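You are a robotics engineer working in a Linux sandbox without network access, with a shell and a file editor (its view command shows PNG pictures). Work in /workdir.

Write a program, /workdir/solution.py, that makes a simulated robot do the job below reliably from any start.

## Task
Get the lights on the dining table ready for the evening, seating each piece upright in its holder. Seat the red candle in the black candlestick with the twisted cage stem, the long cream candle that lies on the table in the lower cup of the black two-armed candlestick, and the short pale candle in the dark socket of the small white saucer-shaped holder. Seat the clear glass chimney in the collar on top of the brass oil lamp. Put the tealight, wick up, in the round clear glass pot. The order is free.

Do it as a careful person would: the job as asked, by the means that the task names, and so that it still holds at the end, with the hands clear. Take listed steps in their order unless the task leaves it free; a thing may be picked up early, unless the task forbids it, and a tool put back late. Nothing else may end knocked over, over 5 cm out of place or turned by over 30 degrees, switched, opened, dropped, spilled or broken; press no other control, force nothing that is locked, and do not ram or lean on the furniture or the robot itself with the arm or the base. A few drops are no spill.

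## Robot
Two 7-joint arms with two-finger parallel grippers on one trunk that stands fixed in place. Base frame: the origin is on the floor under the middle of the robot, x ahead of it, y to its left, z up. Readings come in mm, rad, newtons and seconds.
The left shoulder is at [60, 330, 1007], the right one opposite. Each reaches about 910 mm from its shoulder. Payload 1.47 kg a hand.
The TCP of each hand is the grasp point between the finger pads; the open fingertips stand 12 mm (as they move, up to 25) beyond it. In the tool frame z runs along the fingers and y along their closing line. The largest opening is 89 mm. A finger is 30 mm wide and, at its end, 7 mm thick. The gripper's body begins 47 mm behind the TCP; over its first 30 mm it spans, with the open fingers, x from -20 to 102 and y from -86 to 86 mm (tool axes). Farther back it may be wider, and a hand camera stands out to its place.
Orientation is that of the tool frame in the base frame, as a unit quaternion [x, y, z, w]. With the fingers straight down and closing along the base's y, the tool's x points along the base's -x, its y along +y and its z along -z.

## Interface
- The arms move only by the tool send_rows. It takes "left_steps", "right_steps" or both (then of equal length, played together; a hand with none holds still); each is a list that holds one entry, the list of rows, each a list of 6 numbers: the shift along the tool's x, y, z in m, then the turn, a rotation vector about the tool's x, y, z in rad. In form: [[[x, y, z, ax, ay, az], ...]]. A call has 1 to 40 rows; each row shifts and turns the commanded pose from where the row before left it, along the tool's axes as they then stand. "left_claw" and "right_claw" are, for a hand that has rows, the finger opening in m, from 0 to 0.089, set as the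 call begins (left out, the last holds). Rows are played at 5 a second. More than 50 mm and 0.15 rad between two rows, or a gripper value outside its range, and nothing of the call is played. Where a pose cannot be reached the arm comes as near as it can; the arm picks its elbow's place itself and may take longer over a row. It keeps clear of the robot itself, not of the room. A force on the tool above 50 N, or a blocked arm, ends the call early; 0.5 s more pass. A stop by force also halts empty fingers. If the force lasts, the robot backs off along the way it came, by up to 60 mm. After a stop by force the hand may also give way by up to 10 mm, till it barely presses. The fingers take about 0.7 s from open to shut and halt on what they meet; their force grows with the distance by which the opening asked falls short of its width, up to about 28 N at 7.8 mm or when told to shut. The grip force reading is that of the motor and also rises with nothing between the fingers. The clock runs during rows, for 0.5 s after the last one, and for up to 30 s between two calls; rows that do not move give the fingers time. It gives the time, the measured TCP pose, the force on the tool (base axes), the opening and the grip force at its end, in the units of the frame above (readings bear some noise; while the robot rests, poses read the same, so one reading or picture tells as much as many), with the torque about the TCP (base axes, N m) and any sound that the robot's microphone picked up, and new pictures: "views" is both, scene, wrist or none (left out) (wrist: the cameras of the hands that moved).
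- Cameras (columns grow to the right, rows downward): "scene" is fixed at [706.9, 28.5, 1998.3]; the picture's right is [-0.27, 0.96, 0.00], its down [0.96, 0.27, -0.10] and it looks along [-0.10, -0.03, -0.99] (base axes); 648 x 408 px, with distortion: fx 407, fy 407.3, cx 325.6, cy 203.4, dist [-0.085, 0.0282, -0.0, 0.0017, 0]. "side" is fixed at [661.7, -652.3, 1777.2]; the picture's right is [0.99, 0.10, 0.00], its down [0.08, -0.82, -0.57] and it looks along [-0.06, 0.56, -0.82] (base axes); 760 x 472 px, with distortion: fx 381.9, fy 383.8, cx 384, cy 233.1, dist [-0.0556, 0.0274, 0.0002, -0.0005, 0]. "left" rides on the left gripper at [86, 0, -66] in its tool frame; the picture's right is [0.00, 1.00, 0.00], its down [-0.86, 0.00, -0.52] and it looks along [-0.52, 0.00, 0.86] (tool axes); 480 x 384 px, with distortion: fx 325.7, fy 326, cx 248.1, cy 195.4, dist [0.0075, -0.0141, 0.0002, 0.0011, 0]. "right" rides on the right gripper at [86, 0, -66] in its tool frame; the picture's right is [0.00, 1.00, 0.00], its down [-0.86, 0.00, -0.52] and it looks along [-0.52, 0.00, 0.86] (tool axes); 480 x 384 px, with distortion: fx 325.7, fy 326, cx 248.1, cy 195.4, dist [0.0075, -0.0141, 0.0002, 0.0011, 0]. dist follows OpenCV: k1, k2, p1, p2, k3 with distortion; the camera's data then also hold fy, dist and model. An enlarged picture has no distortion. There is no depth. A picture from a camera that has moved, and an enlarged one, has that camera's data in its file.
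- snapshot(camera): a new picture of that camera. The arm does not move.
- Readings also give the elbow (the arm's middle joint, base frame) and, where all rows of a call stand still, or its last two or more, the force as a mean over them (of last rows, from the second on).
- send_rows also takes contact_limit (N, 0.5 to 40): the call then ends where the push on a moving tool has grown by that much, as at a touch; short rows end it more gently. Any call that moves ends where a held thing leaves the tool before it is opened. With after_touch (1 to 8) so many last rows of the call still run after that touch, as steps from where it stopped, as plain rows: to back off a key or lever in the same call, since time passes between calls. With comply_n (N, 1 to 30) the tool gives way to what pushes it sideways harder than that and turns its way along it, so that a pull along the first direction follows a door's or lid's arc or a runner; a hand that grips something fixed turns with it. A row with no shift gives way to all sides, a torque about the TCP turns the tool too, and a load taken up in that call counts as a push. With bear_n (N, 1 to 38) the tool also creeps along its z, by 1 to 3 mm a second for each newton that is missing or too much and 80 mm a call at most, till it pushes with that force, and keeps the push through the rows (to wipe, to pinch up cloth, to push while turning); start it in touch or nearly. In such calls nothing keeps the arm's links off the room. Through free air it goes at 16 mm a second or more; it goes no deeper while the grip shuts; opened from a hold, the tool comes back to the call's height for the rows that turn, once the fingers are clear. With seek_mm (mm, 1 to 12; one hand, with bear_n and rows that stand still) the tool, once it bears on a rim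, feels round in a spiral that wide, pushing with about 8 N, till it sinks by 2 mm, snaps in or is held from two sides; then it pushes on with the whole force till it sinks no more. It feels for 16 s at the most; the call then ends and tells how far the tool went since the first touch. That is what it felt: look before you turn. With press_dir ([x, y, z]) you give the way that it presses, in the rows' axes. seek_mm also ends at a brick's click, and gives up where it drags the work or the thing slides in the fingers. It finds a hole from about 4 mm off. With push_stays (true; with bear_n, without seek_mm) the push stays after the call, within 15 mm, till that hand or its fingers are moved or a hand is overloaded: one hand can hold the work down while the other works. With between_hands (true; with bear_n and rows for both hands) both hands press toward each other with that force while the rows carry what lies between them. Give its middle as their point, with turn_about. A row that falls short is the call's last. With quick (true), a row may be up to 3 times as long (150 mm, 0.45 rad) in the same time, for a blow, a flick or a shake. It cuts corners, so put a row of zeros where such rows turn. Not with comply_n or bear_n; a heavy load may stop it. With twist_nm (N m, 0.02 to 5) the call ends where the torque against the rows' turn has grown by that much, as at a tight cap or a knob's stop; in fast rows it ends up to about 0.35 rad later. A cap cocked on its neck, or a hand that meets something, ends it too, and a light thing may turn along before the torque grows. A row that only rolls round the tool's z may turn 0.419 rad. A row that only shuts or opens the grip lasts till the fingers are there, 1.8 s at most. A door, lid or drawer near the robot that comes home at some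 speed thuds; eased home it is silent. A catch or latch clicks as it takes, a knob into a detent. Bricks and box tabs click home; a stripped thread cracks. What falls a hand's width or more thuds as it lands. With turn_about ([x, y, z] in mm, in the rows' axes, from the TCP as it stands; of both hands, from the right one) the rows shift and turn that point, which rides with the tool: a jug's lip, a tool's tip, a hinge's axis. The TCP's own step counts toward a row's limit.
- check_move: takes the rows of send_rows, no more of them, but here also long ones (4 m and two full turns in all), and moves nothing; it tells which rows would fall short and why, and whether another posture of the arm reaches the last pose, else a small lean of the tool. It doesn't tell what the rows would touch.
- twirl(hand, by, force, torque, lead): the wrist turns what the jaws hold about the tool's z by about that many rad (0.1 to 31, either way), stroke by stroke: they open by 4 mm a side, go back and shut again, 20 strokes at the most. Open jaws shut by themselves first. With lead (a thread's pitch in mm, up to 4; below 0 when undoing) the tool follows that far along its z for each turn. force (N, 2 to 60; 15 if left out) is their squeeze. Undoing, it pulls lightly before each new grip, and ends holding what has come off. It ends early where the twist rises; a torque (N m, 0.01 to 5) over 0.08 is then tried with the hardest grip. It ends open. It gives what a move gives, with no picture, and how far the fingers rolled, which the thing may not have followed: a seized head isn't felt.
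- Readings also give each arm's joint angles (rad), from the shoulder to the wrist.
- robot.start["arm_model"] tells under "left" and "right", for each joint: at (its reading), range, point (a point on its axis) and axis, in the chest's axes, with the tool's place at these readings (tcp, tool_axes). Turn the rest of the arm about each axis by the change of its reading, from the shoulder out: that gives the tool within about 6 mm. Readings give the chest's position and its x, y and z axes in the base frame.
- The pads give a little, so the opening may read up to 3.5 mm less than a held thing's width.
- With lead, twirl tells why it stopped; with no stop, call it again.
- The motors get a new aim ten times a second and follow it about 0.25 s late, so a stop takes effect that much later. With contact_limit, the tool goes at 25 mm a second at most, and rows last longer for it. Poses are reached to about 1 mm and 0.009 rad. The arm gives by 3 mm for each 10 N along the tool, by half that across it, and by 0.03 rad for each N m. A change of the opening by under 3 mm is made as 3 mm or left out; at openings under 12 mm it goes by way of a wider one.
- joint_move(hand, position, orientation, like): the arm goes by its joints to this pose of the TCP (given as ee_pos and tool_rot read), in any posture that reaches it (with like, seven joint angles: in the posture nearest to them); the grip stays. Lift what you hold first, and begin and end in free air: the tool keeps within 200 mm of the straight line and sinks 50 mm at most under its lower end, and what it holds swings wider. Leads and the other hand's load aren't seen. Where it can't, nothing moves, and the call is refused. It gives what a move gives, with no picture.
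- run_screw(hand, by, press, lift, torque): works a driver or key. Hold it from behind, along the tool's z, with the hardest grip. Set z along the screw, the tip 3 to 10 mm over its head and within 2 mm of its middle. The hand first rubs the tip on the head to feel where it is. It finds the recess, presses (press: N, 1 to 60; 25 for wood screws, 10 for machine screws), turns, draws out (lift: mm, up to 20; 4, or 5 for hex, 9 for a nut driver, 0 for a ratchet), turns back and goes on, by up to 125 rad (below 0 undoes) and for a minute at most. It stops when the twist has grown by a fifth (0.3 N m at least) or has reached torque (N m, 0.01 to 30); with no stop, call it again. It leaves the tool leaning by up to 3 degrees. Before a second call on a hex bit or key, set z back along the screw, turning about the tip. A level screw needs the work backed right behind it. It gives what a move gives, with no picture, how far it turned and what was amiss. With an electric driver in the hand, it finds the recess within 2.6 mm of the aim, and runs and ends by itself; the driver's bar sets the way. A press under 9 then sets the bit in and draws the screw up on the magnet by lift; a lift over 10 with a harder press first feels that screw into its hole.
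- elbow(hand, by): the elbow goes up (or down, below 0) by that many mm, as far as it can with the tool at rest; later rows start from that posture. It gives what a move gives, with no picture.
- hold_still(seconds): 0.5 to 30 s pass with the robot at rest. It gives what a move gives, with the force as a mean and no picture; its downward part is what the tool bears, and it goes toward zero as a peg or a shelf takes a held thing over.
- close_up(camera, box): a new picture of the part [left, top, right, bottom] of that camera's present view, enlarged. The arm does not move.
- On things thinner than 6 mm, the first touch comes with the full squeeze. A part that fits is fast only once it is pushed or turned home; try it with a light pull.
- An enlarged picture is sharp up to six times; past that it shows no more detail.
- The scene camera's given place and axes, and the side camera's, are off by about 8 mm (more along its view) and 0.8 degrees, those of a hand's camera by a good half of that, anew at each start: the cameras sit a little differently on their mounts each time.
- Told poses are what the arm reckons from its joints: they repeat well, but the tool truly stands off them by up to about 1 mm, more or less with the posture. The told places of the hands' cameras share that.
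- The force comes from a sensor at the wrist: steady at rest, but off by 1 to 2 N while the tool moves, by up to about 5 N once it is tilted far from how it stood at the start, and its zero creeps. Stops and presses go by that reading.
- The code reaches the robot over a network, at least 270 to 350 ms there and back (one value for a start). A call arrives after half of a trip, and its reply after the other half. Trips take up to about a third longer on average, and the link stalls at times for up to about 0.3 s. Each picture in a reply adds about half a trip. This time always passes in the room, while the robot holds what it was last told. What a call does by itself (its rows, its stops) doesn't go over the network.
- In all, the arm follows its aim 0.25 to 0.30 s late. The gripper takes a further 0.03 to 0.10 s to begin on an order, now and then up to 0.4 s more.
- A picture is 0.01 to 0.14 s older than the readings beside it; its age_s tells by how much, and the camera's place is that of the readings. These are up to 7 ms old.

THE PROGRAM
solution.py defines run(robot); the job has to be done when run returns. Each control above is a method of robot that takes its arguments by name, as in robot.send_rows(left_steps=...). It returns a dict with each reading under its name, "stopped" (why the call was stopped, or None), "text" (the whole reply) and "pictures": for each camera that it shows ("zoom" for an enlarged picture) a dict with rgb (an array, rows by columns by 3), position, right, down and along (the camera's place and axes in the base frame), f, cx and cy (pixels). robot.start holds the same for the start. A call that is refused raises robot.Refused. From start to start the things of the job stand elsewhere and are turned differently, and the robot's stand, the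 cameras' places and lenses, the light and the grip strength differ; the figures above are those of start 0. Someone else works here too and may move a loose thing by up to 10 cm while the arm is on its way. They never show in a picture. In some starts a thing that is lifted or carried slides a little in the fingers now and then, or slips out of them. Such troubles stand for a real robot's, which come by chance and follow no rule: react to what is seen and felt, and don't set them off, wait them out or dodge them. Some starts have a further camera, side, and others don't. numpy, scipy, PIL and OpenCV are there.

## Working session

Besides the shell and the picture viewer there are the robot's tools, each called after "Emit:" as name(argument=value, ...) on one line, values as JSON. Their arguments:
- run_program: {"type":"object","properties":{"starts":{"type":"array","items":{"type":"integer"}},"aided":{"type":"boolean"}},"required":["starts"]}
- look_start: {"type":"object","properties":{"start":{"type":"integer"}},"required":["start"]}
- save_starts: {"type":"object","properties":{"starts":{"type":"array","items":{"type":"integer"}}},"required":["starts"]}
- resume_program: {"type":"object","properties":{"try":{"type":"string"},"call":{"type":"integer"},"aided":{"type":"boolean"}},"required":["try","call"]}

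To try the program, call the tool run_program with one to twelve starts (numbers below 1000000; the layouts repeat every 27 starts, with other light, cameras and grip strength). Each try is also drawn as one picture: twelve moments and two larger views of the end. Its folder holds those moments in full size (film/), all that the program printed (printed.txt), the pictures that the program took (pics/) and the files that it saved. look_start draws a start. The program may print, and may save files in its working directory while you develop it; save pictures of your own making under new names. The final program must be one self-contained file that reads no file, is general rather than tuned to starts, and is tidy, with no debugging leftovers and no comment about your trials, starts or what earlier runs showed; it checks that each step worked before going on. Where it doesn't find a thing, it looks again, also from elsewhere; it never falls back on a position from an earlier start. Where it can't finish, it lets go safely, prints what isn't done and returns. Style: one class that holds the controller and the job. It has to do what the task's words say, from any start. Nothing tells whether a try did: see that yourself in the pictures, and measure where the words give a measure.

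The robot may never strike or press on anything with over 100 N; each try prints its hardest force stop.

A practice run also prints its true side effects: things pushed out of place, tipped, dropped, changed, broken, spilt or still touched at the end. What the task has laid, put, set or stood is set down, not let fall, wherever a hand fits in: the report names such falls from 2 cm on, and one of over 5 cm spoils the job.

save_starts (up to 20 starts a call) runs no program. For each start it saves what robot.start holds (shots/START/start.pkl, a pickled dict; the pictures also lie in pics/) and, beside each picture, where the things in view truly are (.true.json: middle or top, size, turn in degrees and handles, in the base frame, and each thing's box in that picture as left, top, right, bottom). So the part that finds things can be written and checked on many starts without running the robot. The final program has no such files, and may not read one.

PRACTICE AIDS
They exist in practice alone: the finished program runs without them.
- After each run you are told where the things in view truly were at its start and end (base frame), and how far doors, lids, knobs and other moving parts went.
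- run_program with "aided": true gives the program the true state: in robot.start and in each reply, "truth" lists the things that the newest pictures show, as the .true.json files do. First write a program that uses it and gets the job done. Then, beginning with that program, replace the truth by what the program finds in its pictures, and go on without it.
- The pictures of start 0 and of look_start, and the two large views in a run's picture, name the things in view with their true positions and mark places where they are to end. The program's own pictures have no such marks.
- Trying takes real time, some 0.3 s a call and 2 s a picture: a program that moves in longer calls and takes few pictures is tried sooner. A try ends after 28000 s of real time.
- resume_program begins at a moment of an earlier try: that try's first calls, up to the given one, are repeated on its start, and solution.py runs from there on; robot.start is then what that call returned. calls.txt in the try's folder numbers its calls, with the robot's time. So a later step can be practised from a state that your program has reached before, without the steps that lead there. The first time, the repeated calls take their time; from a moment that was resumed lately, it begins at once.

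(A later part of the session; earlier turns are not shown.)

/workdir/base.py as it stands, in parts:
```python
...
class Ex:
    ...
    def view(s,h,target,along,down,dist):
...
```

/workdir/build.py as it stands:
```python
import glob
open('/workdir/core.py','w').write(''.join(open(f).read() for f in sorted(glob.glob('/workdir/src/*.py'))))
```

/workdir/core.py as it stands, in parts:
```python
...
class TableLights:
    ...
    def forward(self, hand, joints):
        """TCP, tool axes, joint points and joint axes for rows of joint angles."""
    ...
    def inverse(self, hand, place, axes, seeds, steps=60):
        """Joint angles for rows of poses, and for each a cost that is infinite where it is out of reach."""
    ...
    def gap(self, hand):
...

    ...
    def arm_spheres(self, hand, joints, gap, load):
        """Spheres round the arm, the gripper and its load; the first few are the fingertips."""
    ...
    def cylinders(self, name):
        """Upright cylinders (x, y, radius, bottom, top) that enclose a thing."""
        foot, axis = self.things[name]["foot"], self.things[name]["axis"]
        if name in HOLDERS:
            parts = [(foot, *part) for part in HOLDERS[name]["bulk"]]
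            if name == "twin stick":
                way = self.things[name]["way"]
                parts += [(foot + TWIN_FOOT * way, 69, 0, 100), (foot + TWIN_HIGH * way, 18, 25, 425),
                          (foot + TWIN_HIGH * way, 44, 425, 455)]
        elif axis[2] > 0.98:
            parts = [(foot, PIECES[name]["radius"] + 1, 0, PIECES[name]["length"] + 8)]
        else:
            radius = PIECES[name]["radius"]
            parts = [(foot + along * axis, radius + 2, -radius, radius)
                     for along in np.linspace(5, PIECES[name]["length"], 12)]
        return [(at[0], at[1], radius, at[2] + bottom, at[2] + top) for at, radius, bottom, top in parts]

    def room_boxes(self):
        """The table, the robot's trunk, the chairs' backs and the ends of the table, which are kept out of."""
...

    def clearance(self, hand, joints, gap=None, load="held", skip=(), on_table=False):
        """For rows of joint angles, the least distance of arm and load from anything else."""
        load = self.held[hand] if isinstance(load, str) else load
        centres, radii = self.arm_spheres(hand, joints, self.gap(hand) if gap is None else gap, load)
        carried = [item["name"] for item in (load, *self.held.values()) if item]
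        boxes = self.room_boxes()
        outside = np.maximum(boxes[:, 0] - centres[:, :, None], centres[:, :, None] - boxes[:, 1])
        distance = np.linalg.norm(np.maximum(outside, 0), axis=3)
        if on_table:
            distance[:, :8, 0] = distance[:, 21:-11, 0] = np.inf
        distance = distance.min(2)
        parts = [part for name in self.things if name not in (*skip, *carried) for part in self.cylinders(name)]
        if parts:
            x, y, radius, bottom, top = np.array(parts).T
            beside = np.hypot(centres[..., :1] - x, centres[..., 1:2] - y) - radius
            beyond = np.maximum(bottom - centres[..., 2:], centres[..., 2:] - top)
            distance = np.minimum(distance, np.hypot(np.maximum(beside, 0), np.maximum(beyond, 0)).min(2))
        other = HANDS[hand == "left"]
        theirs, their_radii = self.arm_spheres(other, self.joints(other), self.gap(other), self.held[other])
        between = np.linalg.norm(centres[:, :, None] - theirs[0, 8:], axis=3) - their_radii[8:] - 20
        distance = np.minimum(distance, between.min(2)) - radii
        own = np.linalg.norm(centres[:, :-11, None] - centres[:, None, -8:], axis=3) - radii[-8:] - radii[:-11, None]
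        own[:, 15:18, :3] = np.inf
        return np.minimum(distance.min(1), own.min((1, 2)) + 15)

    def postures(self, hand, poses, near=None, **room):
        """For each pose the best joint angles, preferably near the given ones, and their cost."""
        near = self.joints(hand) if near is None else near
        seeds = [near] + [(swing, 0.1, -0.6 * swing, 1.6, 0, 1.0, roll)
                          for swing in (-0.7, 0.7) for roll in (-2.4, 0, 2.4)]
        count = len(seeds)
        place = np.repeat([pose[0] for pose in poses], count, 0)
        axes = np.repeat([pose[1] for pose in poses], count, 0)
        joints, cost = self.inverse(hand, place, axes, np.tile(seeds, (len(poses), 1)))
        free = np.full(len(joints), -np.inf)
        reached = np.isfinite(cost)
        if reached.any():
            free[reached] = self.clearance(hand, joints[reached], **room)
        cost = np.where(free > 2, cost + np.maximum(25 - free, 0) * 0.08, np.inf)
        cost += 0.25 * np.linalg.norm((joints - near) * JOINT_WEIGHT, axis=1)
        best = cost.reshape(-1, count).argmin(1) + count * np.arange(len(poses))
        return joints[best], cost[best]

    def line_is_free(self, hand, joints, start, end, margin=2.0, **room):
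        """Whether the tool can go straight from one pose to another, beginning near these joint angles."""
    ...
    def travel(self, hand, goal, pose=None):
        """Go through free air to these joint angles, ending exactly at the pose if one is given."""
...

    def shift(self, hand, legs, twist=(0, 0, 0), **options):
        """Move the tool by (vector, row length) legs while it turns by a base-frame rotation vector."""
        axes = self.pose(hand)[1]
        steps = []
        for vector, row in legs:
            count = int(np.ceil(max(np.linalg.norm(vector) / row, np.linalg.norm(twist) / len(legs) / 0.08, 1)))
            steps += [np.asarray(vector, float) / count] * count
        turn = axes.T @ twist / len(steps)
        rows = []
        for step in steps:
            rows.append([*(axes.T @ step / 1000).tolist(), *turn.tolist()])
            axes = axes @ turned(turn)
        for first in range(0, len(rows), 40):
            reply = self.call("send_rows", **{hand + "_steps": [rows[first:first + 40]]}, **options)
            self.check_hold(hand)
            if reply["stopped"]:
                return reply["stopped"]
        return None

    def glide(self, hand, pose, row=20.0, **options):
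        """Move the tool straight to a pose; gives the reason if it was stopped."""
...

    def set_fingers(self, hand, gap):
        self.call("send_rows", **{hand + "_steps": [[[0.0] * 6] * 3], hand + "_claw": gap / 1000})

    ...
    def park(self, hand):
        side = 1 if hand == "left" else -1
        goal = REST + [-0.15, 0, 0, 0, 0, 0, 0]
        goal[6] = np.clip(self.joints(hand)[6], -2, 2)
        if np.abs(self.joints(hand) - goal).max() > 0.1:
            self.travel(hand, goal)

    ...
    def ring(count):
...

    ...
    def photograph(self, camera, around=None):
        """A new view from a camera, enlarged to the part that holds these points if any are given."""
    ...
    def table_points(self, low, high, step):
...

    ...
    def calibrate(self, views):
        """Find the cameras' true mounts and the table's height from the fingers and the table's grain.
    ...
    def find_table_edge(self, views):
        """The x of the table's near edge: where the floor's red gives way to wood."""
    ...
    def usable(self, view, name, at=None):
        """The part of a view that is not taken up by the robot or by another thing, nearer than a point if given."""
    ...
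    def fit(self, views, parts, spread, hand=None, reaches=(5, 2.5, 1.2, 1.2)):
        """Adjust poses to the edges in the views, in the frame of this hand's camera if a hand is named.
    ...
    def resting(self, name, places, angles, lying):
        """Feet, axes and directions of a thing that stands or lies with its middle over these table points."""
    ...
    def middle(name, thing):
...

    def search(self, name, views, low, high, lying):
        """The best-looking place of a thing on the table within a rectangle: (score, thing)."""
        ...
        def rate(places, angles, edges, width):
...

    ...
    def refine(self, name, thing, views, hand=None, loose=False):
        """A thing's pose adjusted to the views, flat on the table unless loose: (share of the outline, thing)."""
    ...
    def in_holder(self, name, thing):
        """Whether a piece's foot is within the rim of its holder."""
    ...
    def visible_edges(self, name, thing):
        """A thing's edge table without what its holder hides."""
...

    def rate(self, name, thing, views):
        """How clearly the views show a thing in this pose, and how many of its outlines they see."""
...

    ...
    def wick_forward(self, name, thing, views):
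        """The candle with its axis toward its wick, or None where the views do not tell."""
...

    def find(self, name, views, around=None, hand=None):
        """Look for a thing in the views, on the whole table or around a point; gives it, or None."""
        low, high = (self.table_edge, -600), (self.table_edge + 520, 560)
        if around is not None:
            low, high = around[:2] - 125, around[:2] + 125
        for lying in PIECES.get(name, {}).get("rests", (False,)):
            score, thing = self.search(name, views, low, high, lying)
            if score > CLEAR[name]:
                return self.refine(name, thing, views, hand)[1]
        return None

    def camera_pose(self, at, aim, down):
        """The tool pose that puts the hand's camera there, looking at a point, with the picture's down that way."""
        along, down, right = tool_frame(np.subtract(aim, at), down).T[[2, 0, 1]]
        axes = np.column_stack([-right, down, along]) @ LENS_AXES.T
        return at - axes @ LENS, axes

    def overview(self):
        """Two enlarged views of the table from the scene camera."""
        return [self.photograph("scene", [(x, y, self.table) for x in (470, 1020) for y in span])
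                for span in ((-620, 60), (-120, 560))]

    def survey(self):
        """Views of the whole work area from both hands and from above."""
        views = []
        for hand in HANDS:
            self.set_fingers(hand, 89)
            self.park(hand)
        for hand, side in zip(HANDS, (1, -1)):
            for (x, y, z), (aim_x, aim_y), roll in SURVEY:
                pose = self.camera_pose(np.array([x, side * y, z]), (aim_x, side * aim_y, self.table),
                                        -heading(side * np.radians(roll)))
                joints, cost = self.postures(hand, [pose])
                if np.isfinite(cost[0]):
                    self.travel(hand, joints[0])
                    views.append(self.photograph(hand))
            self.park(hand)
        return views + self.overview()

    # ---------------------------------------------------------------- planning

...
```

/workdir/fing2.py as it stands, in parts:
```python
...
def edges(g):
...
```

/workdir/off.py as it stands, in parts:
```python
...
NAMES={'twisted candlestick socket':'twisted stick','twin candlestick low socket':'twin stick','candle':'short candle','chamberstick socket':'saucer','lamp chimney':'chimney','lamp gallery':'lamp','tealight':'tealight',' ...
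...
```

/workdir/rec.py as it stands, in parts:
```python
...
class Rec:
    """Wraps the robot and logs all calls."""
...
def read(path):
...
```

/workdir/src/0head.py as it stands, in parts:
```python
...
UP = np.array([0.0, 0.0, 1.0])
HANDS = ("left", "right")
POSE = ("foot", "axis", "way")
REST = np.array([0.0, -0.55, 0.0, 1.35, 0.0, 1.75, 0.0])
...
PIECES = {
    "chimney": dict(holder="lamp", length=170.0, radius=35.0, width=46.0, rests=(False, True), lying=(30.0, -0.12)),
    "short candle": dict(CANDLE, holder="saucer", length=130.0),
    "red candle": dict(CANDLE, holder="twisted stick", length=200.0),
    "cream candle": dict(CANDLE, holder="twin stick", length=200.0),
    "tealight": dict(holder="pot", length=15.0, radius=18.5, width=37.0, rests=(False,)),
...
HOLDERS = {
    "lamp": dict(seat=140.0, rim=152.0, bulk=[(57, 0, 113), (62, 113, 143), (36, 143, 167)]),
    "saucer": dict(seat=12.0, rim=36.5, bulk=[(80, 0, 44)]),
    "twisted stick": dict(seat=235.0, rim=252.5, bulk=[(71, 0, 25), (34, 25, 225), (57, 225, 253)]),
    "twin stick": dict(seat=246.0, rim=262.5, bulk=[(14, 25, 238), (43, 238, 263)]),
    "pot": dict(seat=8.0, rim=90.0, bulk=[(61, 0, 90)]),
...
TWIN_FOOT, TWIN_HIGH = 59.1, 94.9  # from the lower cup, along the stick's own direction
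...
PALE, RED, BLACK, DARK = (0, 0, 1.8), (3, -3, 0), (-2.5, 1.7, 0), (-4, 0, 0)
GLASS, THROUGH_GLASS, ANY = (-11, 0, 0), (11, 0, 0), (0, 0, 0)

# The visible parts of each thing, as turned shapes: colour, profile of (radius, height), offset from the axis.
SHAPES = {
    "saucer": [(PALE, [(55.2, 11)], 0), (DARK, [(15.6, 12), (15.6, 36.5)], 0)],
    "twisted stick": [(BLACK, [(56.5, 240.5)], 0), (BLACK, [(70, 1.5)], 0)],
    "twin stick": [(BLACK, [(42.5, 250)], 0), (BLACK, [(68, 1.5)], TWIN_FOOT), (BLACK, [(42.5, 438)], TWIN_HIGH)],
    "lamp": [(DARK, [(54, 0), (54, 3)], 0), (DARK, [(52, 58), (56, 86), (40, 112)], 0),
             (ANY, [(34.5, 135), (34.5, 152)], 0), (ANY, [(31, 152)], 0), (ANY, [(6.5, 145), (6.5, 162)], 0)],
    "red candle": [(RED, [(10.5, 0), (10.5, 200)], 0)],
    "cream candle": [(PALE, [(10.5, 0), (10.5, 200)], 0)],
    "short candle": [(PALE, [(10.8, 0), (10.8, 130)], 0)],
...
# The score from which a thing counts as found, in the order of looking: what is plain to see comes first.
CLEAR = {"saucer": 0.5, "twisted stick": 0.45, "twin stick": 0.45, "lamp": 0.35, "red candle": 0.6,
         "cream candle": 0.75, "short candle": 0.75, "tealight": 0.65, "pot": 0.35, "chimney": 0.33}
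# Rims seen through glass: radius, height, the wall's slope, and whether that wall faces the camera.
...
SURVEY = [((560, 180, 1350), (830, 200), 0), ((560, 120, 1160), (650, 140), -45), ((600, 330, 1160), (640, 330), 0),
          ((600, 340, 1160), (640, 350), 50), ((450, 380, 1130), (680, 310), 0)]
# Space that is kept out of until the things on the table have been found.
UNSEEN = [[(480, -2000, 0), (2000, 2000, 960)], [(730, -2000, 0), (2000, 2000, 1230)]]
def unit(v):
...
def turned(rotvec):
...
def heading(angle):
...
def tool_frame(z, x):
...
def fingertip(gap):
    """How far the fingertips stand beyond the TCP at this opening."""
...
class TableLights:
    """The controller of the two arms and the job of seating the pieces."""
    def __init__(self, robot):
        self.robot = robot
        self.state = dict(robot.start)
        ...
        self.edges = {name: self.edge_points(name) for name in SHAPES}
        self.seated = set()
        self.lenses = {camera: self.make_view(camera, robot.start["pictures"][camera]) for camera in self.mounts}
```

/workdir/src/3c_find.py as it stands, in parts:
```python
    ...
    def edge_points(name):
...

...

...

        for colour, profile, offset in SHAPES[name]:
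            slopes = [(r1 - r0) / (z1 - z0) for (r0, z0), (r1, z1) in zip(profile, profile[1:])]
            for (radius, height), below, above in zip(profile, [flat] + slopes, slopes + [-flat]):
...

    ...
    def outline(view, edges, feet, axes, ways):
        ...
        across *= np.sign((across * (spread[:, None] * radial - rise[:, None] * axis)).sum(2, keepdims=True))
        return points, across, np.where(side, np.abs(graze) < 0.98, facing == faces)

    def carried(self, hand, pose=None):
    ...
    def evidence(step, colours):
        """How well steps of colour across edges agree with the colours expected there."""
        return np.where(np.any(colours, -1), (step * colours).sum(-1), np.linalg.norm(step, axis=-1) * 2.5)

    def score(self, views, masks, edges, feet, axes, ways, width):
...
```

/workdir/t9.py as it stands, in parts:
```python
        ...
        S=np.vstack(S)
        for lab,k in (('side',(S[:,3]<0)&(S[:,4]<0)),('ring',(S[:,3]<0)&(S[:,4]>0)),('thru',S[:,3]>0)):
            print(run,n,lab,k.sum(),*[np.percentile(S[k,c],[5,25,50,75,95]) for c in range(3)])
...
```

```bash
cd /workdir && python3 - <<'EOF'
s=open('src/3c_find.py').read()
s=s.replace('''        for colour, profile, offset in SHAPES[name]:
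            slopes =''','''        for colour, profile, offset in (part for part in SHAPES[name] if part[0] is not None):
            slopes =''')
s=s.replace('''        return points, across, np.where(side, np.abs(graze) < 0.98, facing == faces)
''','''        valid = np.where(side, np.abs(graze) < 0.98, facing == faces)
        if np.any(edges[:, 7] == GLASS[0]):
            girth, waist = edges[radius.argmax(), :2]
            part = (height - waist) / np.where(np.abs(level) < 1, 1, -level)
            crossing = (1 - part[..., None]) * radius[:, None] * radial + (part * distance)[..., None] * toward
            valid &= (edges[:, 7] > 0) | (radius == girth) | (np.linalg.norm(crossing, axis=2) > girth) | (girth > 50)
        return points, across, valid
''')
s=s.replace('''        return np.where(np.any(colours, -1), (step * colours).sum(-1), np.linalg.norm(step, axis=-1) * 2.5)
''','''        agreement = np.where(np.any(colours, -1), (step * colours).sum(-1), np.linalg.norm(step, axis=-1) * 2.5)
        tinted = np.maximum(np.abs(step[..., 0] - step[..., 1]) / 0.16, np.abs(step[..., 0]) / 0.8)
        return np.where(np.abs(colours[..., 0]) == THROUGH_GLASS[0], agreement * (3 - 2 * tinted).clip(0, 1), agreement)
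''')
open('src/3c_find.py','w').write(s)
s=open('src/0head.py').read()
a=s.index('# The visible parts'); b=s.index('    "lamp": [(DARK')
s=s[:a]+'''# The visible parts of each thing, as turned shapes: colour, profile of (radius, height), offset from the axis.
# A part without a colour only hides what is behind it.
SHAPES = {
    "saucer": [(PALE, [(55.2, 11)], 0), (DARK, [(15.6, 12), (15.6, 36.5)], 0)],
    "twisted stick": [(BLACK, [(56.5, 240.5)], 0), (BLACK, [(70, 1.5)], 0),
                      (None, [(8, 10), (30, 150), (8, 240)], 0)],
    "twin stick": [(BLACK, [(42.5, 250)], 0), (BLACK, [(68, 1.5)], TWIN_FOOT), (BLACK, [(42.5, 438)], TWIN_HIGH),
                   (None, [(6, 50), (6, 250)], 0), (None, [(6, 50), (6, 438)], TWIN_HIGH)],
'''+s[b:]
open('src/0head.py','w').write(s)
EOF
python3 build.py; sed -i 's/for lab,k in (/for lab,k in () and (/' t9.py; sed -i 's/    n=.chimney.; vs=\[\]/    n="chimney"; vs=[]; print("true",j.rate(n,F[n],views),j.rate(n,F[n],views[10:]),j.rate("pot",F["pot"],views),j.rate("pot",F["pot"],views[10:]))/' t9.py; python3 t9.py
```

```text
true [0.89 5.6 ] [0.99 2.  ] [0.69 6.27] [0.8  1.88]
   false 0.4727990177127865 [801.   301.5  758.59] [0.47 1.57] [648.18 130.36 758.59]
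   false 0.46271486509413945 [676.5  -16.5  758.59] [0.09 1.42] [648.18 130.36 758.59]
true [0.75 5.21] [0.92 1.97] [0.69 6.3 ] [0.86 1.48]
   false 0.3728480281915148 [797.   309.   757.08] [0.37 1.69] [644.98  64.22 757.08]
   false 0.5799842789059594 [683.   -16.5  757.08] [0.4  1.31] [644.98  64.22 757.08]
true [0.92 3.69] [0.99 1.  ] [0.69 4.77] [0.67 1.  ]
   false 0.3827466003888881 [790.5 298.5 759.4] [0.38 1.34] [557.69 146.86 759.31]
   false 0.7292770050227668 [1036.5  -45.   759.4] [0.73 0.6 ] [557.69 146.86 759.31]
true [0.86 5.58] [0.91 2.  ] [0.68 6.42] [0.77 2.  ]
   false 0.38109213505521927 [681.5   45.   759.52] [0.12 4.02] [587.13 190.71 759.43]
   false 0.6612055358414254 [681.5   40.5  759.52] [0.31 1.32] [587.13 190.71 759.43]
```

```bash
cd /workdir && python3 - <<'EOF'
s=open('src/1kin.py').read()
a=s.index('    def clearance('); b=s.index('    def postures(')
s=s[:a]+'''    def distance_to(self, names, points):
        """How far each point is from the nearest of these things."""
        parts = [part for name in names for part in self.cylinders(name)]
        if not parts:
            return np.full(points.shape[:-1], np.inf)
        x, y, radius, bottom, top = np.array(parts).T
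        beside = np.hypot(points[..., :1] - x, points[..., 1:2] - y) - radius
        beyond = np.maximum(bottom - points[..., 2:], points[..., 2:] - top)
        return np.hypot(np.maximum(beside, 0), np.maximum(beyond, 0)).min(-1)

    def standing(self, *but):
        """The names of the things that no hand holds."""
        carried = [load["name"] for load in self.held.values() if load]
        return [name for name in self.things if name not in (*carried, *but)]

    def clearance(self, hand, joints, gap=None, load="held", skip=None, touch=None):
        """For rows of joint angles, the least distance of arm and load from anything else.

        The thing named by skip does not count; the fingers and the load may meet the one named by touch.
        """
        load = self.held[hand] if isinstance(load, str) else load
        centres, radii = self.arm_spheres(hand, joints, self.gap(hand) if gap is None else gap, load)
        working = np.r_[0:8, 21:len(radii) - 11]
        boxes = self.room_boxes()
        outside = np.maximum(boxes[:, 0] - centres[:, :, None], centres[:, :, None] - boxes[:, 1])
        distance = np.linalg.norm(np.maximum(outside, 0), axis=3)
        if touch:
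            distance[:, working, 0] = np.inf
        names = self.standing(skip, touch, load and load["name"])
        distance = np.minimum(distance.min(2), self.distance_to(names, centres))
        if touch in self.things and touch != skip:
            touched = self.distance_to([touch], centres)
            touched[:, working] = np.inf
            distance = np.minimum(distance, touched)
        other = OTHER[hand]
        theirs, their_radii = self.arm_spheres(other, self.joints(other), self.gap(other), self.held[other])
        between = np.linalg.norm(centres[:, :, None] - theirs[0, 8:], axis=3) - their_radii[8:] - 20
        distance = np.minimum(distance, between.min(2)) - radii
        own = np.linalg.norm(centres[:, :-11, None] - centres[:, None, -8:], axis=3) - radii[-8:] - radii[:-11, None]
        own[:, 15:18, :3] = np.inf
        return np.minimum(distance.min(1), own.min((1, 2)) + 15)

'''+s[b:]
s=s.replace('''        elif axis[2] > 0.98:''','''        elif axis[2] > 0.999:''')
open('src/1kin.py','w').write(s)

s=open('src/0head.py').read()
s=s.replace('POSE = (','OTHER = {"left": "right", "right": "left"}\nPOSE = (')
s=s.replace('"pot": 0.35, "chimney": 0.33}','"pot": 0.42, "chimney": 0.52}').replace('"lamp": 0.35','"lamp": 0.42')
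s=s.replace('# Space that is kept','''# How far those views are shifted for a first, second and third look.
SURVEY_SHIFTS = [(0, 0, 0), (70, -120, 50), (50, 100, 70)]
# Space that is kept''')
s=s.replace('''        self.seated = set()
''','''        self.seated = set()
        self.setbacks = dict.fromkeys(PIECES, 0)
''')
open('src/0head.py','w').write(s)

s=open('src/2move.py').read()
s=s.replace('''        side = 1 if hand == "left" else -1
''','')
s=s.replace('''    def shift(self''','''    def travel_to(self, hand, pose, near):
        """Go through free air to a pose, in the posture that is nearest to these joint angles."""
        joints, cost = self.inverse(hand, pose[0][None], pose[1][None], [near])
        if not np.isfinite(cost[0]):
            raise RuntimeError(f"the {hand} arm cannot reach its goal")
        self.travel(hand, joints[0], pose)

    def shift(self''')
s=s.replace('''    def set_fingers''','''    def glide_freely(self, hand, pose, row=12.0):
        """Glide where nothing should be in the way."""
        stopped = self.glide(hand, pose, row, contact_limit=8)
        if stopped:
            raise RuntimeError(f"the {hand} hand met something: {stopped}")

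    def set_fingers''')
open('src/2move.py','w').write(s)

s=open('src/3c_find.py').read()
a=s.index('    def find(self')
s=s[:a]+'''    def find(self, name, views, around=None, hand=None):
        """Look for a thing on the table, everywhere or around a point: (score, thing), or (0, None)."""
        low, high = (self.table_edge, -600), (self.table_edge + 500, 560)
        if around is not None:
            low, high = around[:2] - 125, around[:2] + 125
        found = [(0.0, None)]
        for lying in PIECES.get(name, {}).get("rests", (False,)):
            score, thing = self.search(name, views, low, high, lying)
            if score > CLEAR[name]:
                thing = self.refine(name, thing, views, hand)[1]
                found.append((self.rate(name, thing, views)[0], thing))
                if found[-1][0] > CLEAR[name] + 0.15:
                    break
        return max((pair for pair in found if pair[0] > CLEAR[name] or not pair[1]), key=lambda pair: pair[0])

    def put(self, name, thing):
        """Note a thing's pose; a piece that is seated in it goes along."""
        for piece in self.seated:
            if PIECES[piece]["holder"] == name and name in self.things:
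                self.things[piece]["foot"] = self.things[piece]["foot"] + thing["foot"] - self.things[name]["foot"]
        self.things[name] = thing

    def relocate(self, name, views, hand=None):
        """Bring a thing's pose up to date; gives whether it has been moved. One that is gone is forgotten."""
        old = self.things[name]
        thing = self.refine(name, old, views, hand, loose=self.off_table(name, old))[1]
        score, seen = self.rate(name, thing, views)
        if score < 0.9 or "candle" in name:
            other_score, other = self.find(name, views, self.middle(name, old), hand)
            if other_score > score + 0.08:
                score, thing = other_score, other
                if "candle" in name and thing["axis"][2] < 0.7:
                    thing = self.orient(name, thing, views)
        if thing is None or score < 0.7 * CLEAR[name] * min(seen, 1):
            del self.things[name]
            raise RuntimeError(f"the {name} is no longer where it was")
        self.put(name, thing)
        return (np.linalg.norm(thing["foot"] - old["foot"]) > 8
                or np.linalg.norm(thing["axis"] - old["axis"]) > 0.12)

    def off_table(self, name, thing):
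        """Whether a piece rests on something else than the bare table."""
        if name not in PIECES:
            return False
        if thing["axis"][2] > 0.7:
            return abs(thing["foot"][2] - self.table) > 5
        return abs(self.middle(name, thing)[2] - self.table - PIECES[name]["lying"][0]) > 3

    def orient(self, name, thing, views):
        """A lying candle with its axis toward its wick, with a closer look if need be; None if that fails."""
        ends = [thing["foot"] + along * thing["axis"] + corner
                for along in (0, PIECES[name]["length"]) for corner in 25 * self.ring(4)]
        return (self.wick_forward(name, thing, views)
                or self.wick_forward(name, thing, [self.photograph("scene", ends)]))

'''
open('src/3c_find.py','w').write(s)

s=open('src/3d_survey.py').read()
a=s.index('    def survey(')
s=s[:a]+'''    def survey(self, shift):
        """Views of the whole work area from the empty hands and from above."""
        views = []
        hands = [hand for hand in HANDS if not self.held[hand]]
        for hand in hands:
            self.park(hand)
        for hand in hands:
            side = 1 if hand == "left" else -1
            self.set_fingers(hand, 89)
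            for at, aim, roll in SURVEY:
                pose = self.camera_pose(np.add(at, shift) * (1, side, 1),
                                        (*np.add(aim, shift[:2]) * (1, side), self.table),
                                        -heading(side * np.radians(roll)))
                joints, cost = self.postures(hand, [pose])
                if np.isfinite(cost[0]):
                    self.travel(hand, joints[0])
                    views.append(self.photograph(hand))
            self.park(hand)
        return views + self.overview()

    def look_around(self):
        """Survey the table, from other places again while something is not found."""
        for shift in SURVEY_SHIFTS:
            views = self.survey(shift)
            if not self.things:
                views = self.calibrate(views)
                self.table_edge = self.find_table_edge(views)
            self.watch(views)
            for name in CLEAR:
                if name not in self.things:
                    thing = self.find_in_holder(name, views) or self.find(name, views)[1]
                    if thing and "candle" in name and thing["axis"][2] < 0.7:
                        thing = self.orient(name, thing, views)
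                    if thing:
                        self.things[name] = thing
            if len(self.things) == len(CLEAR):
                break

    def find_in_holder(self, name, views, hand=None):
        """A piece's pose in its holder, or None if the views do not show it there."""
        if PIECES.get(name, {}).get("holder") not in self.things:
            return None
        seat, length = self.seat_of(name), PIECES[name]["length"]
        steps = np.array(list(product(np.arange(-30, 31, 3.0), repeat=2))) @ np.eye(3)[:2]
        feet, axes = np.tile(seat, (len(steps), 1)), unit(UP + steps * 1.5 / length * (name != "tealight"))
        if name == "tealight":
            feet += steps
        guess = dict(foot=seat, axis=UP, way=UP)
        masks = [self.usable(view, name, seat) for view in views]
        best = self.score(views, masks, self.visible_edges(name, guess), feet, axes, axes, 2)[0].argmax()
        thing = self.refine(name, dict(guess, foot=feet[best], axis=axes[best]), views, hand, loose=True)[1]
        score, seen = self.rate(name, thing, views)
        return thing if score > 0.8 * CLEAR[name] and seen > 0.5 and self.in_holder(name, thing) else None

    def watch(self, views):
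        """Follow up any thing that the views show to have left its place."""
        for name in self.standing(*self.seated):
            score, seen = self.rate(name, self.things[name], views)
            if seen > 0.5 and score < 0.7 * CLEAR[name]:
                thing = self.find(name, views, self.middle(name, self.things[name]))[1]
                if thing and "candle" in name and thing["axis"][2] < 0.7:
                    thing = self.orient(name, thing, views)
                if thing:
                    self.put(name, thing)

    def measure(self, hand, views):
        """Find how the load sits in the fingers and where its holder is; gives whether both were seen."""
        load, (tcp, axes) = self.held[hand], self.pose(hand)
        name, piece = load["name"], self.carried(hand)
        holder = PIECES[name]["holder"]
        reach = (tcp - piece["foot"]) @ piece["axis"]
        across = np.cross(axes[:, 1], piece["axis"])

        def slid(x):
            axis = piece["axis"] @ turned(x[..., 2:3] * axes[:, 1] + x[..., 4:5] * across).swapaxes(-1, -2)
            grip = piece["foot"] + reach * piece["axis"] + x[..., 1:2] * across + x[..., 3:4] * axes[:, 1]
            return grip - (reach + x[..., :1]) * axis, axis

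        side = [view for view in views if view["camera"] != hand]
        edges = self.edges[name]
        slides = np.array(list(product(np.arange(-30, 31, 3), np.arange(-12, 13, 3), np.arange(-0.45, 0.46, 0.03),
                                       [0], [0])))
        feet, tilts = slid(slides)
        scores = self.score(side, [self.usable(view, name, tcp) for view in side], edges, feet, tilts, tilts, 2.5)[0]
        guess = slides[(scores - 0.04 * np.linalg.norm(slides[:, :3] / (20, 10, 0.25), axis=1)).argmax()]
        stand, top = self.things[holder], self.edges[holder]
        top = top[np.abs(top[:, 1] - HOLDERS[holder]["seat"]) < 40]
        parts = [(edges, [self.usable(view, name, tcp) * (view["camera"] != hand) for view in views],
                  lambda x: (*slid(guess + x[:5]), UP, x[5])),
                 (top, [self.usable(view, holder, self.seat_of(name)) for view in views],
                  lambda x: (stand["foot"] + x[6:9], UP, stand["way"], x[9]))]
        x, shares = self.fit(views, parts, [4, 4, 0.04, 0.3, 0.004, 0.3, 3, 3, 2, 0.1], hand)
        self.debug = guess, x, shares, scores.max()
        if shares.min() < 0.2:
            return False
        foot, axis = slid(guess + x[:5])
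        load.update(foot=axes.T @ (foot - tcp), axis=axes.T @ axis)
        self.things[holder] = dict(stand, foot=stand["foot"] + x[6:9])
        return True

'''
open('src/3d_survey.py','w').write(s)
EOF
cat > src/4plan.py <<'EOF'
    # ---------------------------------------------------------------- planning

    def grasp(self, name, thing, style):
        """The tool pose on a piece for a style of grasp: (lean toward the foot, distance from it, heading)."""
        lean, along, angle = style
        foot, axis = thing["foot"], thing["axis"]
        if name == "tealight":
            axes = tool_frame(np.cos(lean) * heading(angle) - np.sin(lean) * UP, UP + heading(angle))
            return foot + along * UP - axes @ [-11, 0, fingertip(37)], axes
        inward = tool_frame(axis, heading(angle) if axis[2] > 0.7 else -UP)[:, 0]
        axes = tool_frame(np.cos(lean) * inward - np.sin(lean) * axis, -axis)
        tcp = foot + along * axis - 6 * axes[:, 2]
        corner = tcp[2] + fingertip(PIECES[name]["width"]) * axes[2, 2] - 15 * abs(axes[2, 0])
        return tcp + max(self.table + 2 - corner, 0) / axes[2, 2] * axes[:, 2] if corner < self.table + 2 else tcp, axes

    def grasp_styles(self, name, thing):
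        """Ways to take a piece for seating it, grouped by how it then sits in the hand, each group with a cost."""
        if name == "tealight":
            choices = [(68, 5, 0), (60, 5, 0.5), (52, 5, 1.2), (44, 5, 2), (36, 5, 3), (28, 5, 4)]
        elif name == "chimney":
            choices = [(42, 120, 0), (32, 120, 0.4), (50, 130, 0.6), (20, 125, 1)]
        else:
            choices = [(35, 75, 0), (28, 75, 0.2), (35, 60, 0.7), (20, 75, 0.8), (28, 100, 1.5)]
        headings = np.radians(np.arange(-75, 76, 15)) if thing["axis"][2] > 0.7 else [0.0]
        return [(cost, [(np.radians(lean), along, angle) for angle in headings]) for lean, along, cost in choices]

    @staticmethod
    def load_in(name, thing, pose):
        """The piece as a load of a hand that grips it at this pose."""
        tcp, axes = pose
        return dict(name=name, foot=axes.T @ (thing["foot"] - tcp), axis=axes.T @ thing["axis"],
                    width=PIECES[name]["width"])

    @staticmethod
    def holding(load, foot, axis, toward):
        """The tool pose that holds the load at this foot and axis, with the fingers pointing that way."""
        axes = tool_frame(axis, toward) @ tool_frame(load["axis"], UP).T
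        return foot - axes @ load["foot"], axes

    def seat_of(self, name):
        holder = PIECES[name]["holder"]
        return self.things[holder]["foot"] + HOLDERS[holder]["seat"] * UP

    def over_rim(self, load, angle, height, back=0.0):
        """The tool pose that holds the load upright over its holder's rim, pointing along a heading."""
        holder = PIECES[load["name"]]["holder"]
        back -= 10 * (holder == "pot")
        foot = self.things[holder]["foot"] + (HOLDERS[holder]["rim"] + height) * UP - back * heading(angle)
        return self.holding(load, foot, UP, heading(angle))

    def plan_seating(self, hand, load, near):
        """(cost, heading, joint angles over the rim) of the best way to seat a load, or None."""
        holder = PIECES[load["name"]]["holder"]
        outward = self.things[holder]["foot"] - self.arms[hand]["point"][0]
        angles = np.arctan2(outward[1], outward[0]) + np.radians(np.arange(-48, 49, 8))
        room = dict(gap=load["width"] + 16, load=load, touch=holder, skip="pot" if holder == "pot" else None)
        depth = 55 if holder == "pot" else HOLDERS[holder]["rim"] - HOLDERS[holder]["seat"] + 3
        above = [self.over_rim(load, angle, 25) for angle in angles]
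        joints, cost = self.postures(hand, above, near, **room)
        for best in np.argsort(cost)[:4]:
            ends = self.over_rim(load, angles[best], -depth), self.over_rim(load, angles[best], 40, 70)
            if np.isfinite(cost[best]) and all(self.line_is_free(hand, joints[best], above[best], end, **room)
                                               for end in ends):
                return cost[best], angles[best], joints[best]
        return None

    def plan_taking(self, hand, name, thing, styles):
        """(cost, style, joint angles at the grasp) of the best of these grasps, or None."""
        poses = [self.grasp(name, thing, style) for style in styles]
        room = dict(gap=PIECES[name]["width"] + 22, load=None, skip=name, touch=name)
        joints, cost = self.postures(hand, poses, REST, **room)
        for best in np.argsort(cost)[:4]:
            if np.isfinite(cost[best]) and self.line_is_free(
                    hand, joints[best], poses[best], self.hover(name, thing, poses[best]), **room):
                return cost[best], styles[best], joints[best]
        return None

    @staticmethod
    def hover(name, thing, pose, part=1.0):
        """The pose from which a grasp is approached, or a part of the way there."""
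        tcp, axes = pose
        upright = name != "tealight" and thing["axis"][2] > 0.7
        return tcp + part * (-130 * axes[:, 2] if upright else 90 * unit(UP - 0.6 * axes[:, 2])), axes

    def plan_direct(self, name, thing):
        """The best (cost, hand, style, joint angles) to take a piece so that it can be seated, or None."""
        plans = []
        for hand, (extra, styles) in product(HANDS, self.grasp_styles(name, thing)):
            if plans and extra > min(plan[0] for plan in plans):
                continue
            taking = self.plan_taking(hand, name, thing, styles)
            seating = taking and self.plan_seating(
                hand, self.load_in(name, thing, self.grasp(name, thing, taking[1])), taking[2])
            if seating:
                plans.append((extra + taking[0] + seating[0], hand, *taking[1:]))
        return min(plans, key=lambda plan: plan[0], default=None)

    def plan_rest(self, hand, load, near, lying):
        """(cost, thing, pose, joint angles) to put a load on the table where it is easy to take for seating."""
        name = load["name"]
        places = self.table_points((self.table_edge + 65, -420), (self.table_edge + 260, 430), 40).reshape(-1, 3)
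        turns = np.radians(np.arange(0, 360, 45) if lying else [-30, 30])
        feet, axes, ways = self.resting(name, np.repeat(places, len(turns), 0), np.tile(turns, len(places)), lying)
        points = feet[:, None] + np.linspace(0, PIECES[name]["length"], 9)[:, None] * axes[:, None]
        free = self.distance_to(self.standing(name), points).min(1) - PIECES[name]["radius"]
        free = np.minimum(free, points[..., 0].min(1) - self.table_edge - 25)
        things = [dict(zip(POSE, pose)) for pose, room in zip(zip(feet, axes, ways), free) if room > 25]
        if not things:
            return None
        poses = [self.holding(load, thing["foot"], thing["axis"], -UP if lying else thing["way"]) for thing in things]
        now = self.forward(hand, near)
        effort = [np.linalg.norm(tcp - now[0][0]) / 300 + Rotation.from_matrix(now[1][0].T @ tool).magnitude() / 1.5
                  for tcp, tool in poses]
        chosen = np.argsort(effort)[:60]
        room = dict(gap=load["width"] + 16, load=load, touch=name)
        joints, cost = self.postures(hand, [poses[k] for k in chosen], near, **room)
        cost += np.take(effort, chosen) / 2
        again = np.full(len(chosen), 8.0)
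        style = self.grasp_styles(name, things[0])[0][1]
        grasps = [self.grasp(name, things[k], style[len(style) // 2]) for k in chosen]
        for taker in HANDS if PIECES[name]["holder"] in self.things else ():
            if self.plan_seating(taker, self.load_in(name, things[chosen[0]], grasps[0]), REST):
                again = np.minimum(again, self.postures(taker, grasps, REST, gap=load["width"] + 22, load=None,
                                                        skip=name, touch=name)[1])
        for best in np.argsort(cost + 1.5 * again)[:6]:
            tcp, tool = poses[chosen[best]]
            if np.isfinite(cost[best]) and self.line_is_free(hand, joints[best], (tcp, tool), (tcp + 80 * UP, tool),
                                                             **room):
                return cost[best] + again[best], things[chosen[best]], (tcp, tool), joints[best]
        return None

    def plan_relay(self, name, thing):
        """The best (cost, hand, style, joint angles) to take a lying piece only to lay it down elsewhere."""
        length = PIECES[name]["length"]
        alongs = [120] if name == "chimney" else length * np.array([0.5, 0.35, 0.65])
        styles = [(np.radians(lean), along, 0.0) for lean in (0, 20, -20) for along in alongs]
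        plans = []
        for hand in HANDS:
            taking = self.plan_taking(hand, name, thing, styles)
            rest = taking and self.plan_rest(
                hand, self.load_in(name, thing, self.grasp(name, thing, taking[1])), taking[2], True)
            if rest:
                plans.append((taking[0] + rest[0], hand, *taking[1:]))
        return min(plans, key=lambda plan: plan[0], default=None)

    def plan_watching(self, hand, angle):
        """Joint angles from which the other hand's camera sees a hand's load and its holder from the side."""
        load, watcher = self.held[hand], OTHER[hand]
        holder = PIECES[load["name"]]["holder"]
        rim = self.things[holder]["foot"] + HOLDERS[holder]["rim"] * UP
        arm, radii = self.arm_spheres(hand, self.joints(hand), self.gap(hand), None)
        poses, extra = [], []
        for swing, dip, distance, down in product((45, 60, 75, 90, 105), (22, 35, 48), (300, 400, 520), (UP, -UP)):
            way = heading(angle + np.radians(swing if watcher == "right" else -swing))
            at = rim + 60 * UP + distance * (np.sin(np.radians(dip)) * UP - np.cos(np.radians(dip)) * way)
            targets = rim + np.array([0, 50, 140])[:, None, None] * UP
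            lines = targets + np.linspace(65 / distance, 1, 25)[:, None] * (at - targets)
            open_air = np.minimum(self.distance_to(self.standing(), lines),
                                  (np.linalg.norm(lines[:, :, None] - arm[0], axis=3) - radii).min(2)).min(1)
            poses.append(self.camera_pose(at, rim + 60 * UP, down))
            extra.append(((swing - 90) / 35) ** 2 + ((dip - 32) / 25) ** 2 + distance / 400
                         + np.maximum(25 - open_air, 0) @ [0.08, 0.08, 0.03])
        order = np.argsort(extra)
        joints, cost = self.postures(watcher, [poses[k] for k in order])
        cost += np.take(extra, order)
        if not np.isfinite(cost.min()):
            raise RuntimeError(f"the {watcher} hand finds no place to watch from")
        return joints[cost.argmin()]

EOF
cat > src/5job.py <<'EOF'
    # ---------------------------------------------------------------- the job

    def take(self, name, hand, style, joints):
        """Grip a piece and lift it; gives False, with the hand clear, if the piece has been moved meanwhile."""
        def grasp():
            return self.grasp(name, self.things[name], style)

        width = PIECES[name]["width"]
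        self.set_fingers(hand, width + 22)
        self.travel_to(hand, self.hover(name, self.things[name], grasp()), joints)
        views = self.overview()
        self.watch(views)
        if self.relocate(name, [self.photograph(hand), *views], hand):
            return False
        self.glide_freely(hand, self.hover(name, self.things[name], grasp(), 0.45))
        if self.relocate(name, [self.photograph(hand)], hand):
            self.withdraw(hand)
            return False
        self.glide_freely(hand, self.hover(name, self.things[name], grasp(), 0.1), row=5)
        if self.glide(hand, grasp(), row=1.5, contact_limit=4):
            if np.linalg.norm(self.pose(hand)[0] - grasp()[0]) > 6:
                raise RuntimeError(f"the fingers were stopped short of the {name}")
            self.shift(hand, [(2.5 * UP, 2.5)])
        self.set_fingers(hand, 0)
        if not 0.7 * width < self.gap(hand) < width + 8:
            self.set_fingers(hand, width + 22)
            raise RuntimeError(f"the fingers did not get the {name}")
        load = self.load_in(name, self.things[name], self.pose(hand))
        self.held[hand] = dict(load, foot=load["foot"] * (1, 0, 1), axis=unit(load["axis"] * (1, 0, 1)),
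                               width=self.gap(hand))
        self.shift(hand, [(6 * UP, 3), (40 * UP, 10)])
        return True

    def release(self, hand, thing):
        """Open the fingers on a load that rests in this pose, and draw them away."""
        load, self.held[hand] = self.held[hand], None
        name = load["name"]
        self.things[name] = thing
        self.set_fingers(hand, load["width"] + (8 if name == "tealight" else 18))
        tcp, axes = self.pose(hand)
        away = UP if name == "tealight" or thing["axis"][2] < 0.7 else -axes[:, 2]
        self.shift(hand, [(20 * away, 5), (75 * away, 12)])

    def lay_down(self, hand):
        """Put the load on a free part of the table."""
        load = self.held[hand]
        lying = "candle" in load["name"] or self.carried(hand)["axis"][2] < 0.5
        plan = self.plan_rest(hand, load, self.joints(hand), lying)
        if not plan:
            raise RuntimeError(f"there is no place to put the {load['name']} down")
        _, thing, (tcp, axes), joints = plan
        self.travel_to(hand, (tcp + 45 * UP, axes), joints)
        if self.shift(hand, [(-35 * UP, 5), (-15 * UP, 1.5)], contact_limit=3):
            self.shift(hand, [(1.5 * UP, 1.5)])
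        self.release(hand, thing)

    def lower(self, hand):
        """Lower the load till it bears on something; gives how far its foot then is over its seat."""
        name = self.held[hand]["name"]
        height = self.carried(hand)["foot"][2] - self.seat_of(name)[2]
        quick = max(height - 45, 0)
        self.shift(hand, [(-quick * UP, 4), ((quick - height - 4) * UP, 1)], contact_limit=3)
        return self.carried(hand)["foot"][2] - self.seat_of(name)[2]

    def side_view(self, hand, name):
        """An enlarged view from a hand of a holder's top and the space over it."""
        return self.photograph(hand, [self.seat_of(name) + height * UP + corner
                                      for height in (-15, PIECES[name]["length"] + 55) for corner in 70 * self.ring(8)])

    def insert(self, hand, angle):
        """Bring a long piece into its socket by eye, and down to its seat by touch."""
        load, watcher = self.held[hand], OTHER[hand]
        name = load["name"]
        across = np.cross(UP, heading(angle))
        for ahead, aside in ((0, 0), (0, 0), (1, 0), (-1, 0), (0, 1), (0, -1)):
            for _ in range(4):
                if not self.measure(hand, [self.photograph(hand), self.side_view(watcher, name)]):
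                    raise RuntimeError(f"the {name} and its holder cannot be seen together")
                tcp, axes = self.over_rim(load, angle, 14 if name == "chimney" else 7)
                off = self.carried(hand)["foot"] - self.carried(hand, (tcp, axes))["foot"]
                if np.hypot(*off[:2]) < 3 and abs(off[2]) < 4 and self.carried(hand)["axis"][2] > 0.9995:
                    break
                self.glide_freely(hand, (tcp + 12 * UP * (np.hypot(*off[:2]) > 15), axes), row=5)
            self.glide_freely(hand, (tcp + 1.8 * (ahead * heading(angle) + aside * across), axes), row=2)
            height = self.lower(hand)
            if height < 4:
                return
            self.shift(hand, [(max(self.over_rim(load, angle, 8)[0][2] - self.pose(hand)[0][2], 4) * UP, 3)])
        raise RuntimeError(f"the {name} does not go into its holder")

    def seat(self, hand):
        """Seat the load in its holder and see that it stands there; leaves it held if the holder has moved."""
        load, watcher = self.held[hand], OTHER[hand]
        name = load["name"]
        holder = PIECES[name]["holder"]
        plan = self.plan_seating(hand, load, self.joints(hand))
        if not plan:
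            self.setbacks[name] += 1
            self.lay_down(hand)
            return
        _, angle, joints = plan
        self.travel_to(hand, self.over_rim(load, angle, 40, 70), joints)
        views = self.overview()
        self.watch(views)
        if self.relocate(holder, [self.photograph(hand), *views], hand):
            return
        self.glide_freely(hand, self.over_rim(load, angle, 28))
        if name == "tealight":
            if self.relocate(holder, [self.photograph(hand)], hand):
                return
            self.glide_freely(hand, self.over_rim(load, angle, 10))
            if self.lower(hand) > 46:
                raise RuntimeError("the hand does not get deep enough into the pot")
        else:
            self.travel(watcher, self.plan_watching(hand, angle))
            self.insert(hand, angle)
        self.shift(hand, [((3 if name == "tealight" else 1) * UP, 1)])
        self.release(hand, dict(foot=self.seat_of(name), axis=UP, way=UP))
        views = [self.photograph(hand) if name == "tealight" else self.side_view(watcher, name)]
        self.confirm(name, views + self.overview())

    def confirm(self, name, views):
        """Count a piece as seated if the views show it upright in its holder."""
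        self.seated.discard(name)
        thing = self.find_in_holder(name, views)
        if not thing:
            del self.things[name]
            raise RuntimeError(f"the {name} is not seen in its holder")
        self.things[name] = thing
        if name != "tealight" and thing["axis"][2] < np.cos(np.radians(6)):
            raise RuntimeError(f"the {name} leans in its holder")
        self.seated.add(name)

    def withdraw(self, hand):
        """Draw a hand that is close to something back to where there is room."""
        tcp, axes = self.pose(hand)
        if self.clearance(hand, self.joints(hand))[0] > 25:
            return
        ends = [(tcp + 80 * unit(way), axes) for way in (UP, UP - axes[:, 2], -axes[:, 2])]
        joints, cost = self.inverse(hand, *map(np.array, zip(*ends)), [self.joints(hand)] * len(ends))
        room = np.where(np.isfinite(cost), self.clearance(hand, joints), -np.inf)
        self.glide(hand, ends[0 if self.held[hand] else room.argmax()], row=5, contact_limit=8)

    def step(self, name):
        """Bring one piece a step nearer to its seat."""
        holder = PIECES[name]["holder"]
        if name not in self.things or holder not in self.things:
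            self.look_around()
            if name not in self.things or holder not in self.things:
                self.setbacks[name] = MOST_SETBACKS
                raise RuntimeError("it or its holder is not to be found")
        for hand, load in self.held.items():
            if load:
                self.park(OTHER[hand])
                self.seat(hand)
                return
        self.watch(self.overview())
        thing = self.things[name]
        plan, relay = self.plan_direct(name, thing), None
        if thing["axis"][2] < 0.7 and (not plan or plan[0] > 3):
            relay = self.plan_relay(name, thing)
            if relay and plan and relay[0] > plan[0] + 1:
                relay = None
        if not (plan or relay):
            raise RuntimeError("no hand can take it and seat it")
        _, hand, style, joints = relay or plan
        self.park(OTHER[hand])
        if self.take(name, hand, style, joints) and relay:
            self.setbacks[name] += 1
            self.lay_down(hand)

    def run(self):
        self.look_around()
        for name in PIECES:
            for _ in range(3 * MOST_SETBACKS):
                if name in self.seated or self.setbacks[name] >= MOST_SETBACKS:
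                    break
                try:
                    self.step(name)
                except RuntimeError as trouble:
                    print(f"{name}: {trouble}")
                    self.setbacks[name] += 1
                    for hand in HANDS:
                        self.withdraw(hand)
        for hand in HANDS:
            self.park(hand)
        print("Not done:", [name for name in PIECES if name not in self.seated])


def run(robot):
    TableLights(robot).run()
EOF
sed -i 's/^POSE = (/MOST_SETBACKS = 6\nPOSE = (/' src/0head.py
cat > dev.py <<'EOF'
import sys,time,traceback
from core import *
from rec import Rec
from off import NAMES
np.set_printoptions(precision=2,suppress=True,linewidth=200)
class Dev(TableLights):
    tru={}
    def call(s,control,**kw):
        r=super().call(control,**kw)
        if r.get('stopped'): s.pr('  stopped',control,r['stopped'])
        if r.get('sound') or 'sound' in r['text'].lower(): s.pr('  SOUND',[l for l in r['text'].split('\n') if 'sound' in l.lower()])
        for t in r.get('truth') or []:
            n=NAMES.get(t['name'],t['name']); p=np.array(t.get('top',t.get('centre')),float)
            if n=='spare candle': n='red candle' if np.linalg.norm(p-s.mid('red candle'))<np.linalg.norm(p-s.mid('cream candle')) else 'cream candle'
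            if n=='pot' and 'top' not in t: continue
            if n in s.tru and n in s.things and n in s.standing() and np.linalg.norm(s.tru[n][0]-p)>4: s.pr('  TRUTH moved',n,s.tru[n][0],p,t['tilt'],t['yaw'])
            s.tru[n]=(p,t['tilt'],t['yaw'])
        return r
    def mid(s,n):
        for h,l in s.held.items():
            if l and l['name']==n: return s.middle(n,s.carried(h))
        if n in s.things: return s.middle(n,s.things[n])
        return s.tru[n][0] if n in s.tru else np.array([0 if n=='red candle' else 1300,0,0])
    def pr(s,*a): print(f"[{s.robot.n} {s.state['t']:.0f}s]",*a,flush=True)
    def err(s,n):
        if n not in s.tru or n not in s.things: return ''
        return (s.mid(n)+(HOLDERS[n]['seat']*UP if n in HOLDERS else 0)-s.tru[n][0]).round(1),s.tru[n][1]
    def relocate(s,n,views,hand=None):
        r=super().relocate(n,views,hand); s.pr(' relocate',n,r,s.rate(n,s.things[n],views),s.err(n)); return r
    def take(s,name,hand,style,joints):
        s.pr('take',name,hand,np.degrees(style[0]).round(),style[1],np.degrees(style[2]).round(),joints); r=super().take(name,hand,style,joints); s.pr(' took',r,s.gap(hand)); return r
    def measure(s,hand,views):
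        r=super().measure(hand,views); n=s.held[hand]['name']; g,x,sh,sc=s.debug
        s.pr(' measure',r,g[:3],x,sh,round(sc,2),'| off',s.carried(hand)['foot']-s.seat_of(n),'err',s.err(n),s.err(PIECES[n]['holder'])); return r
    def lower(s,hand):
        r=super().lower(hand); s.pr(' lower',round(r,1),s.state[hand+'_contact_force']); return r
    def confirm(s,n,views):
        try: super().confirm(n,views)
        finally: s.pr(' confirm',n,n in s.seated,*((s.rate(n,s.things[n],views),s.things[n]['foot']-s.seat_of(n),s.things[n]['axis'],s.err(n)) if n in s.things else ()))
    def lay_down(s,hand): s.pr('lay down',hand); super().lay_down(hand)
    def look_around(s):
        super().look_around(); s.pr('looked',round(s.table,1),s.table_edge,'missing',[n for n in CLEAR if n not in s.things])
    def plan_direct(s,*a):
        r=super().plan_direct(*a); s.pr('direct',a[0],r and (round(r[0],2),r[1])); return r
    def plan_relay(s,*a):
        r=super().plan_relay(*a); s.pr('relay',r and (round(r[0],2),r[1])); return r
def run(robot):
    Dev.tru={}; Dev(Rec(robot)).run()
EOF
cat > solution.py <<'EOF'
import sys; sys.path.insert(0,'/workdir')
from dev import run
EOF
python3 build.py && python3 -c "import dev"
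```

```text
(no output)
```

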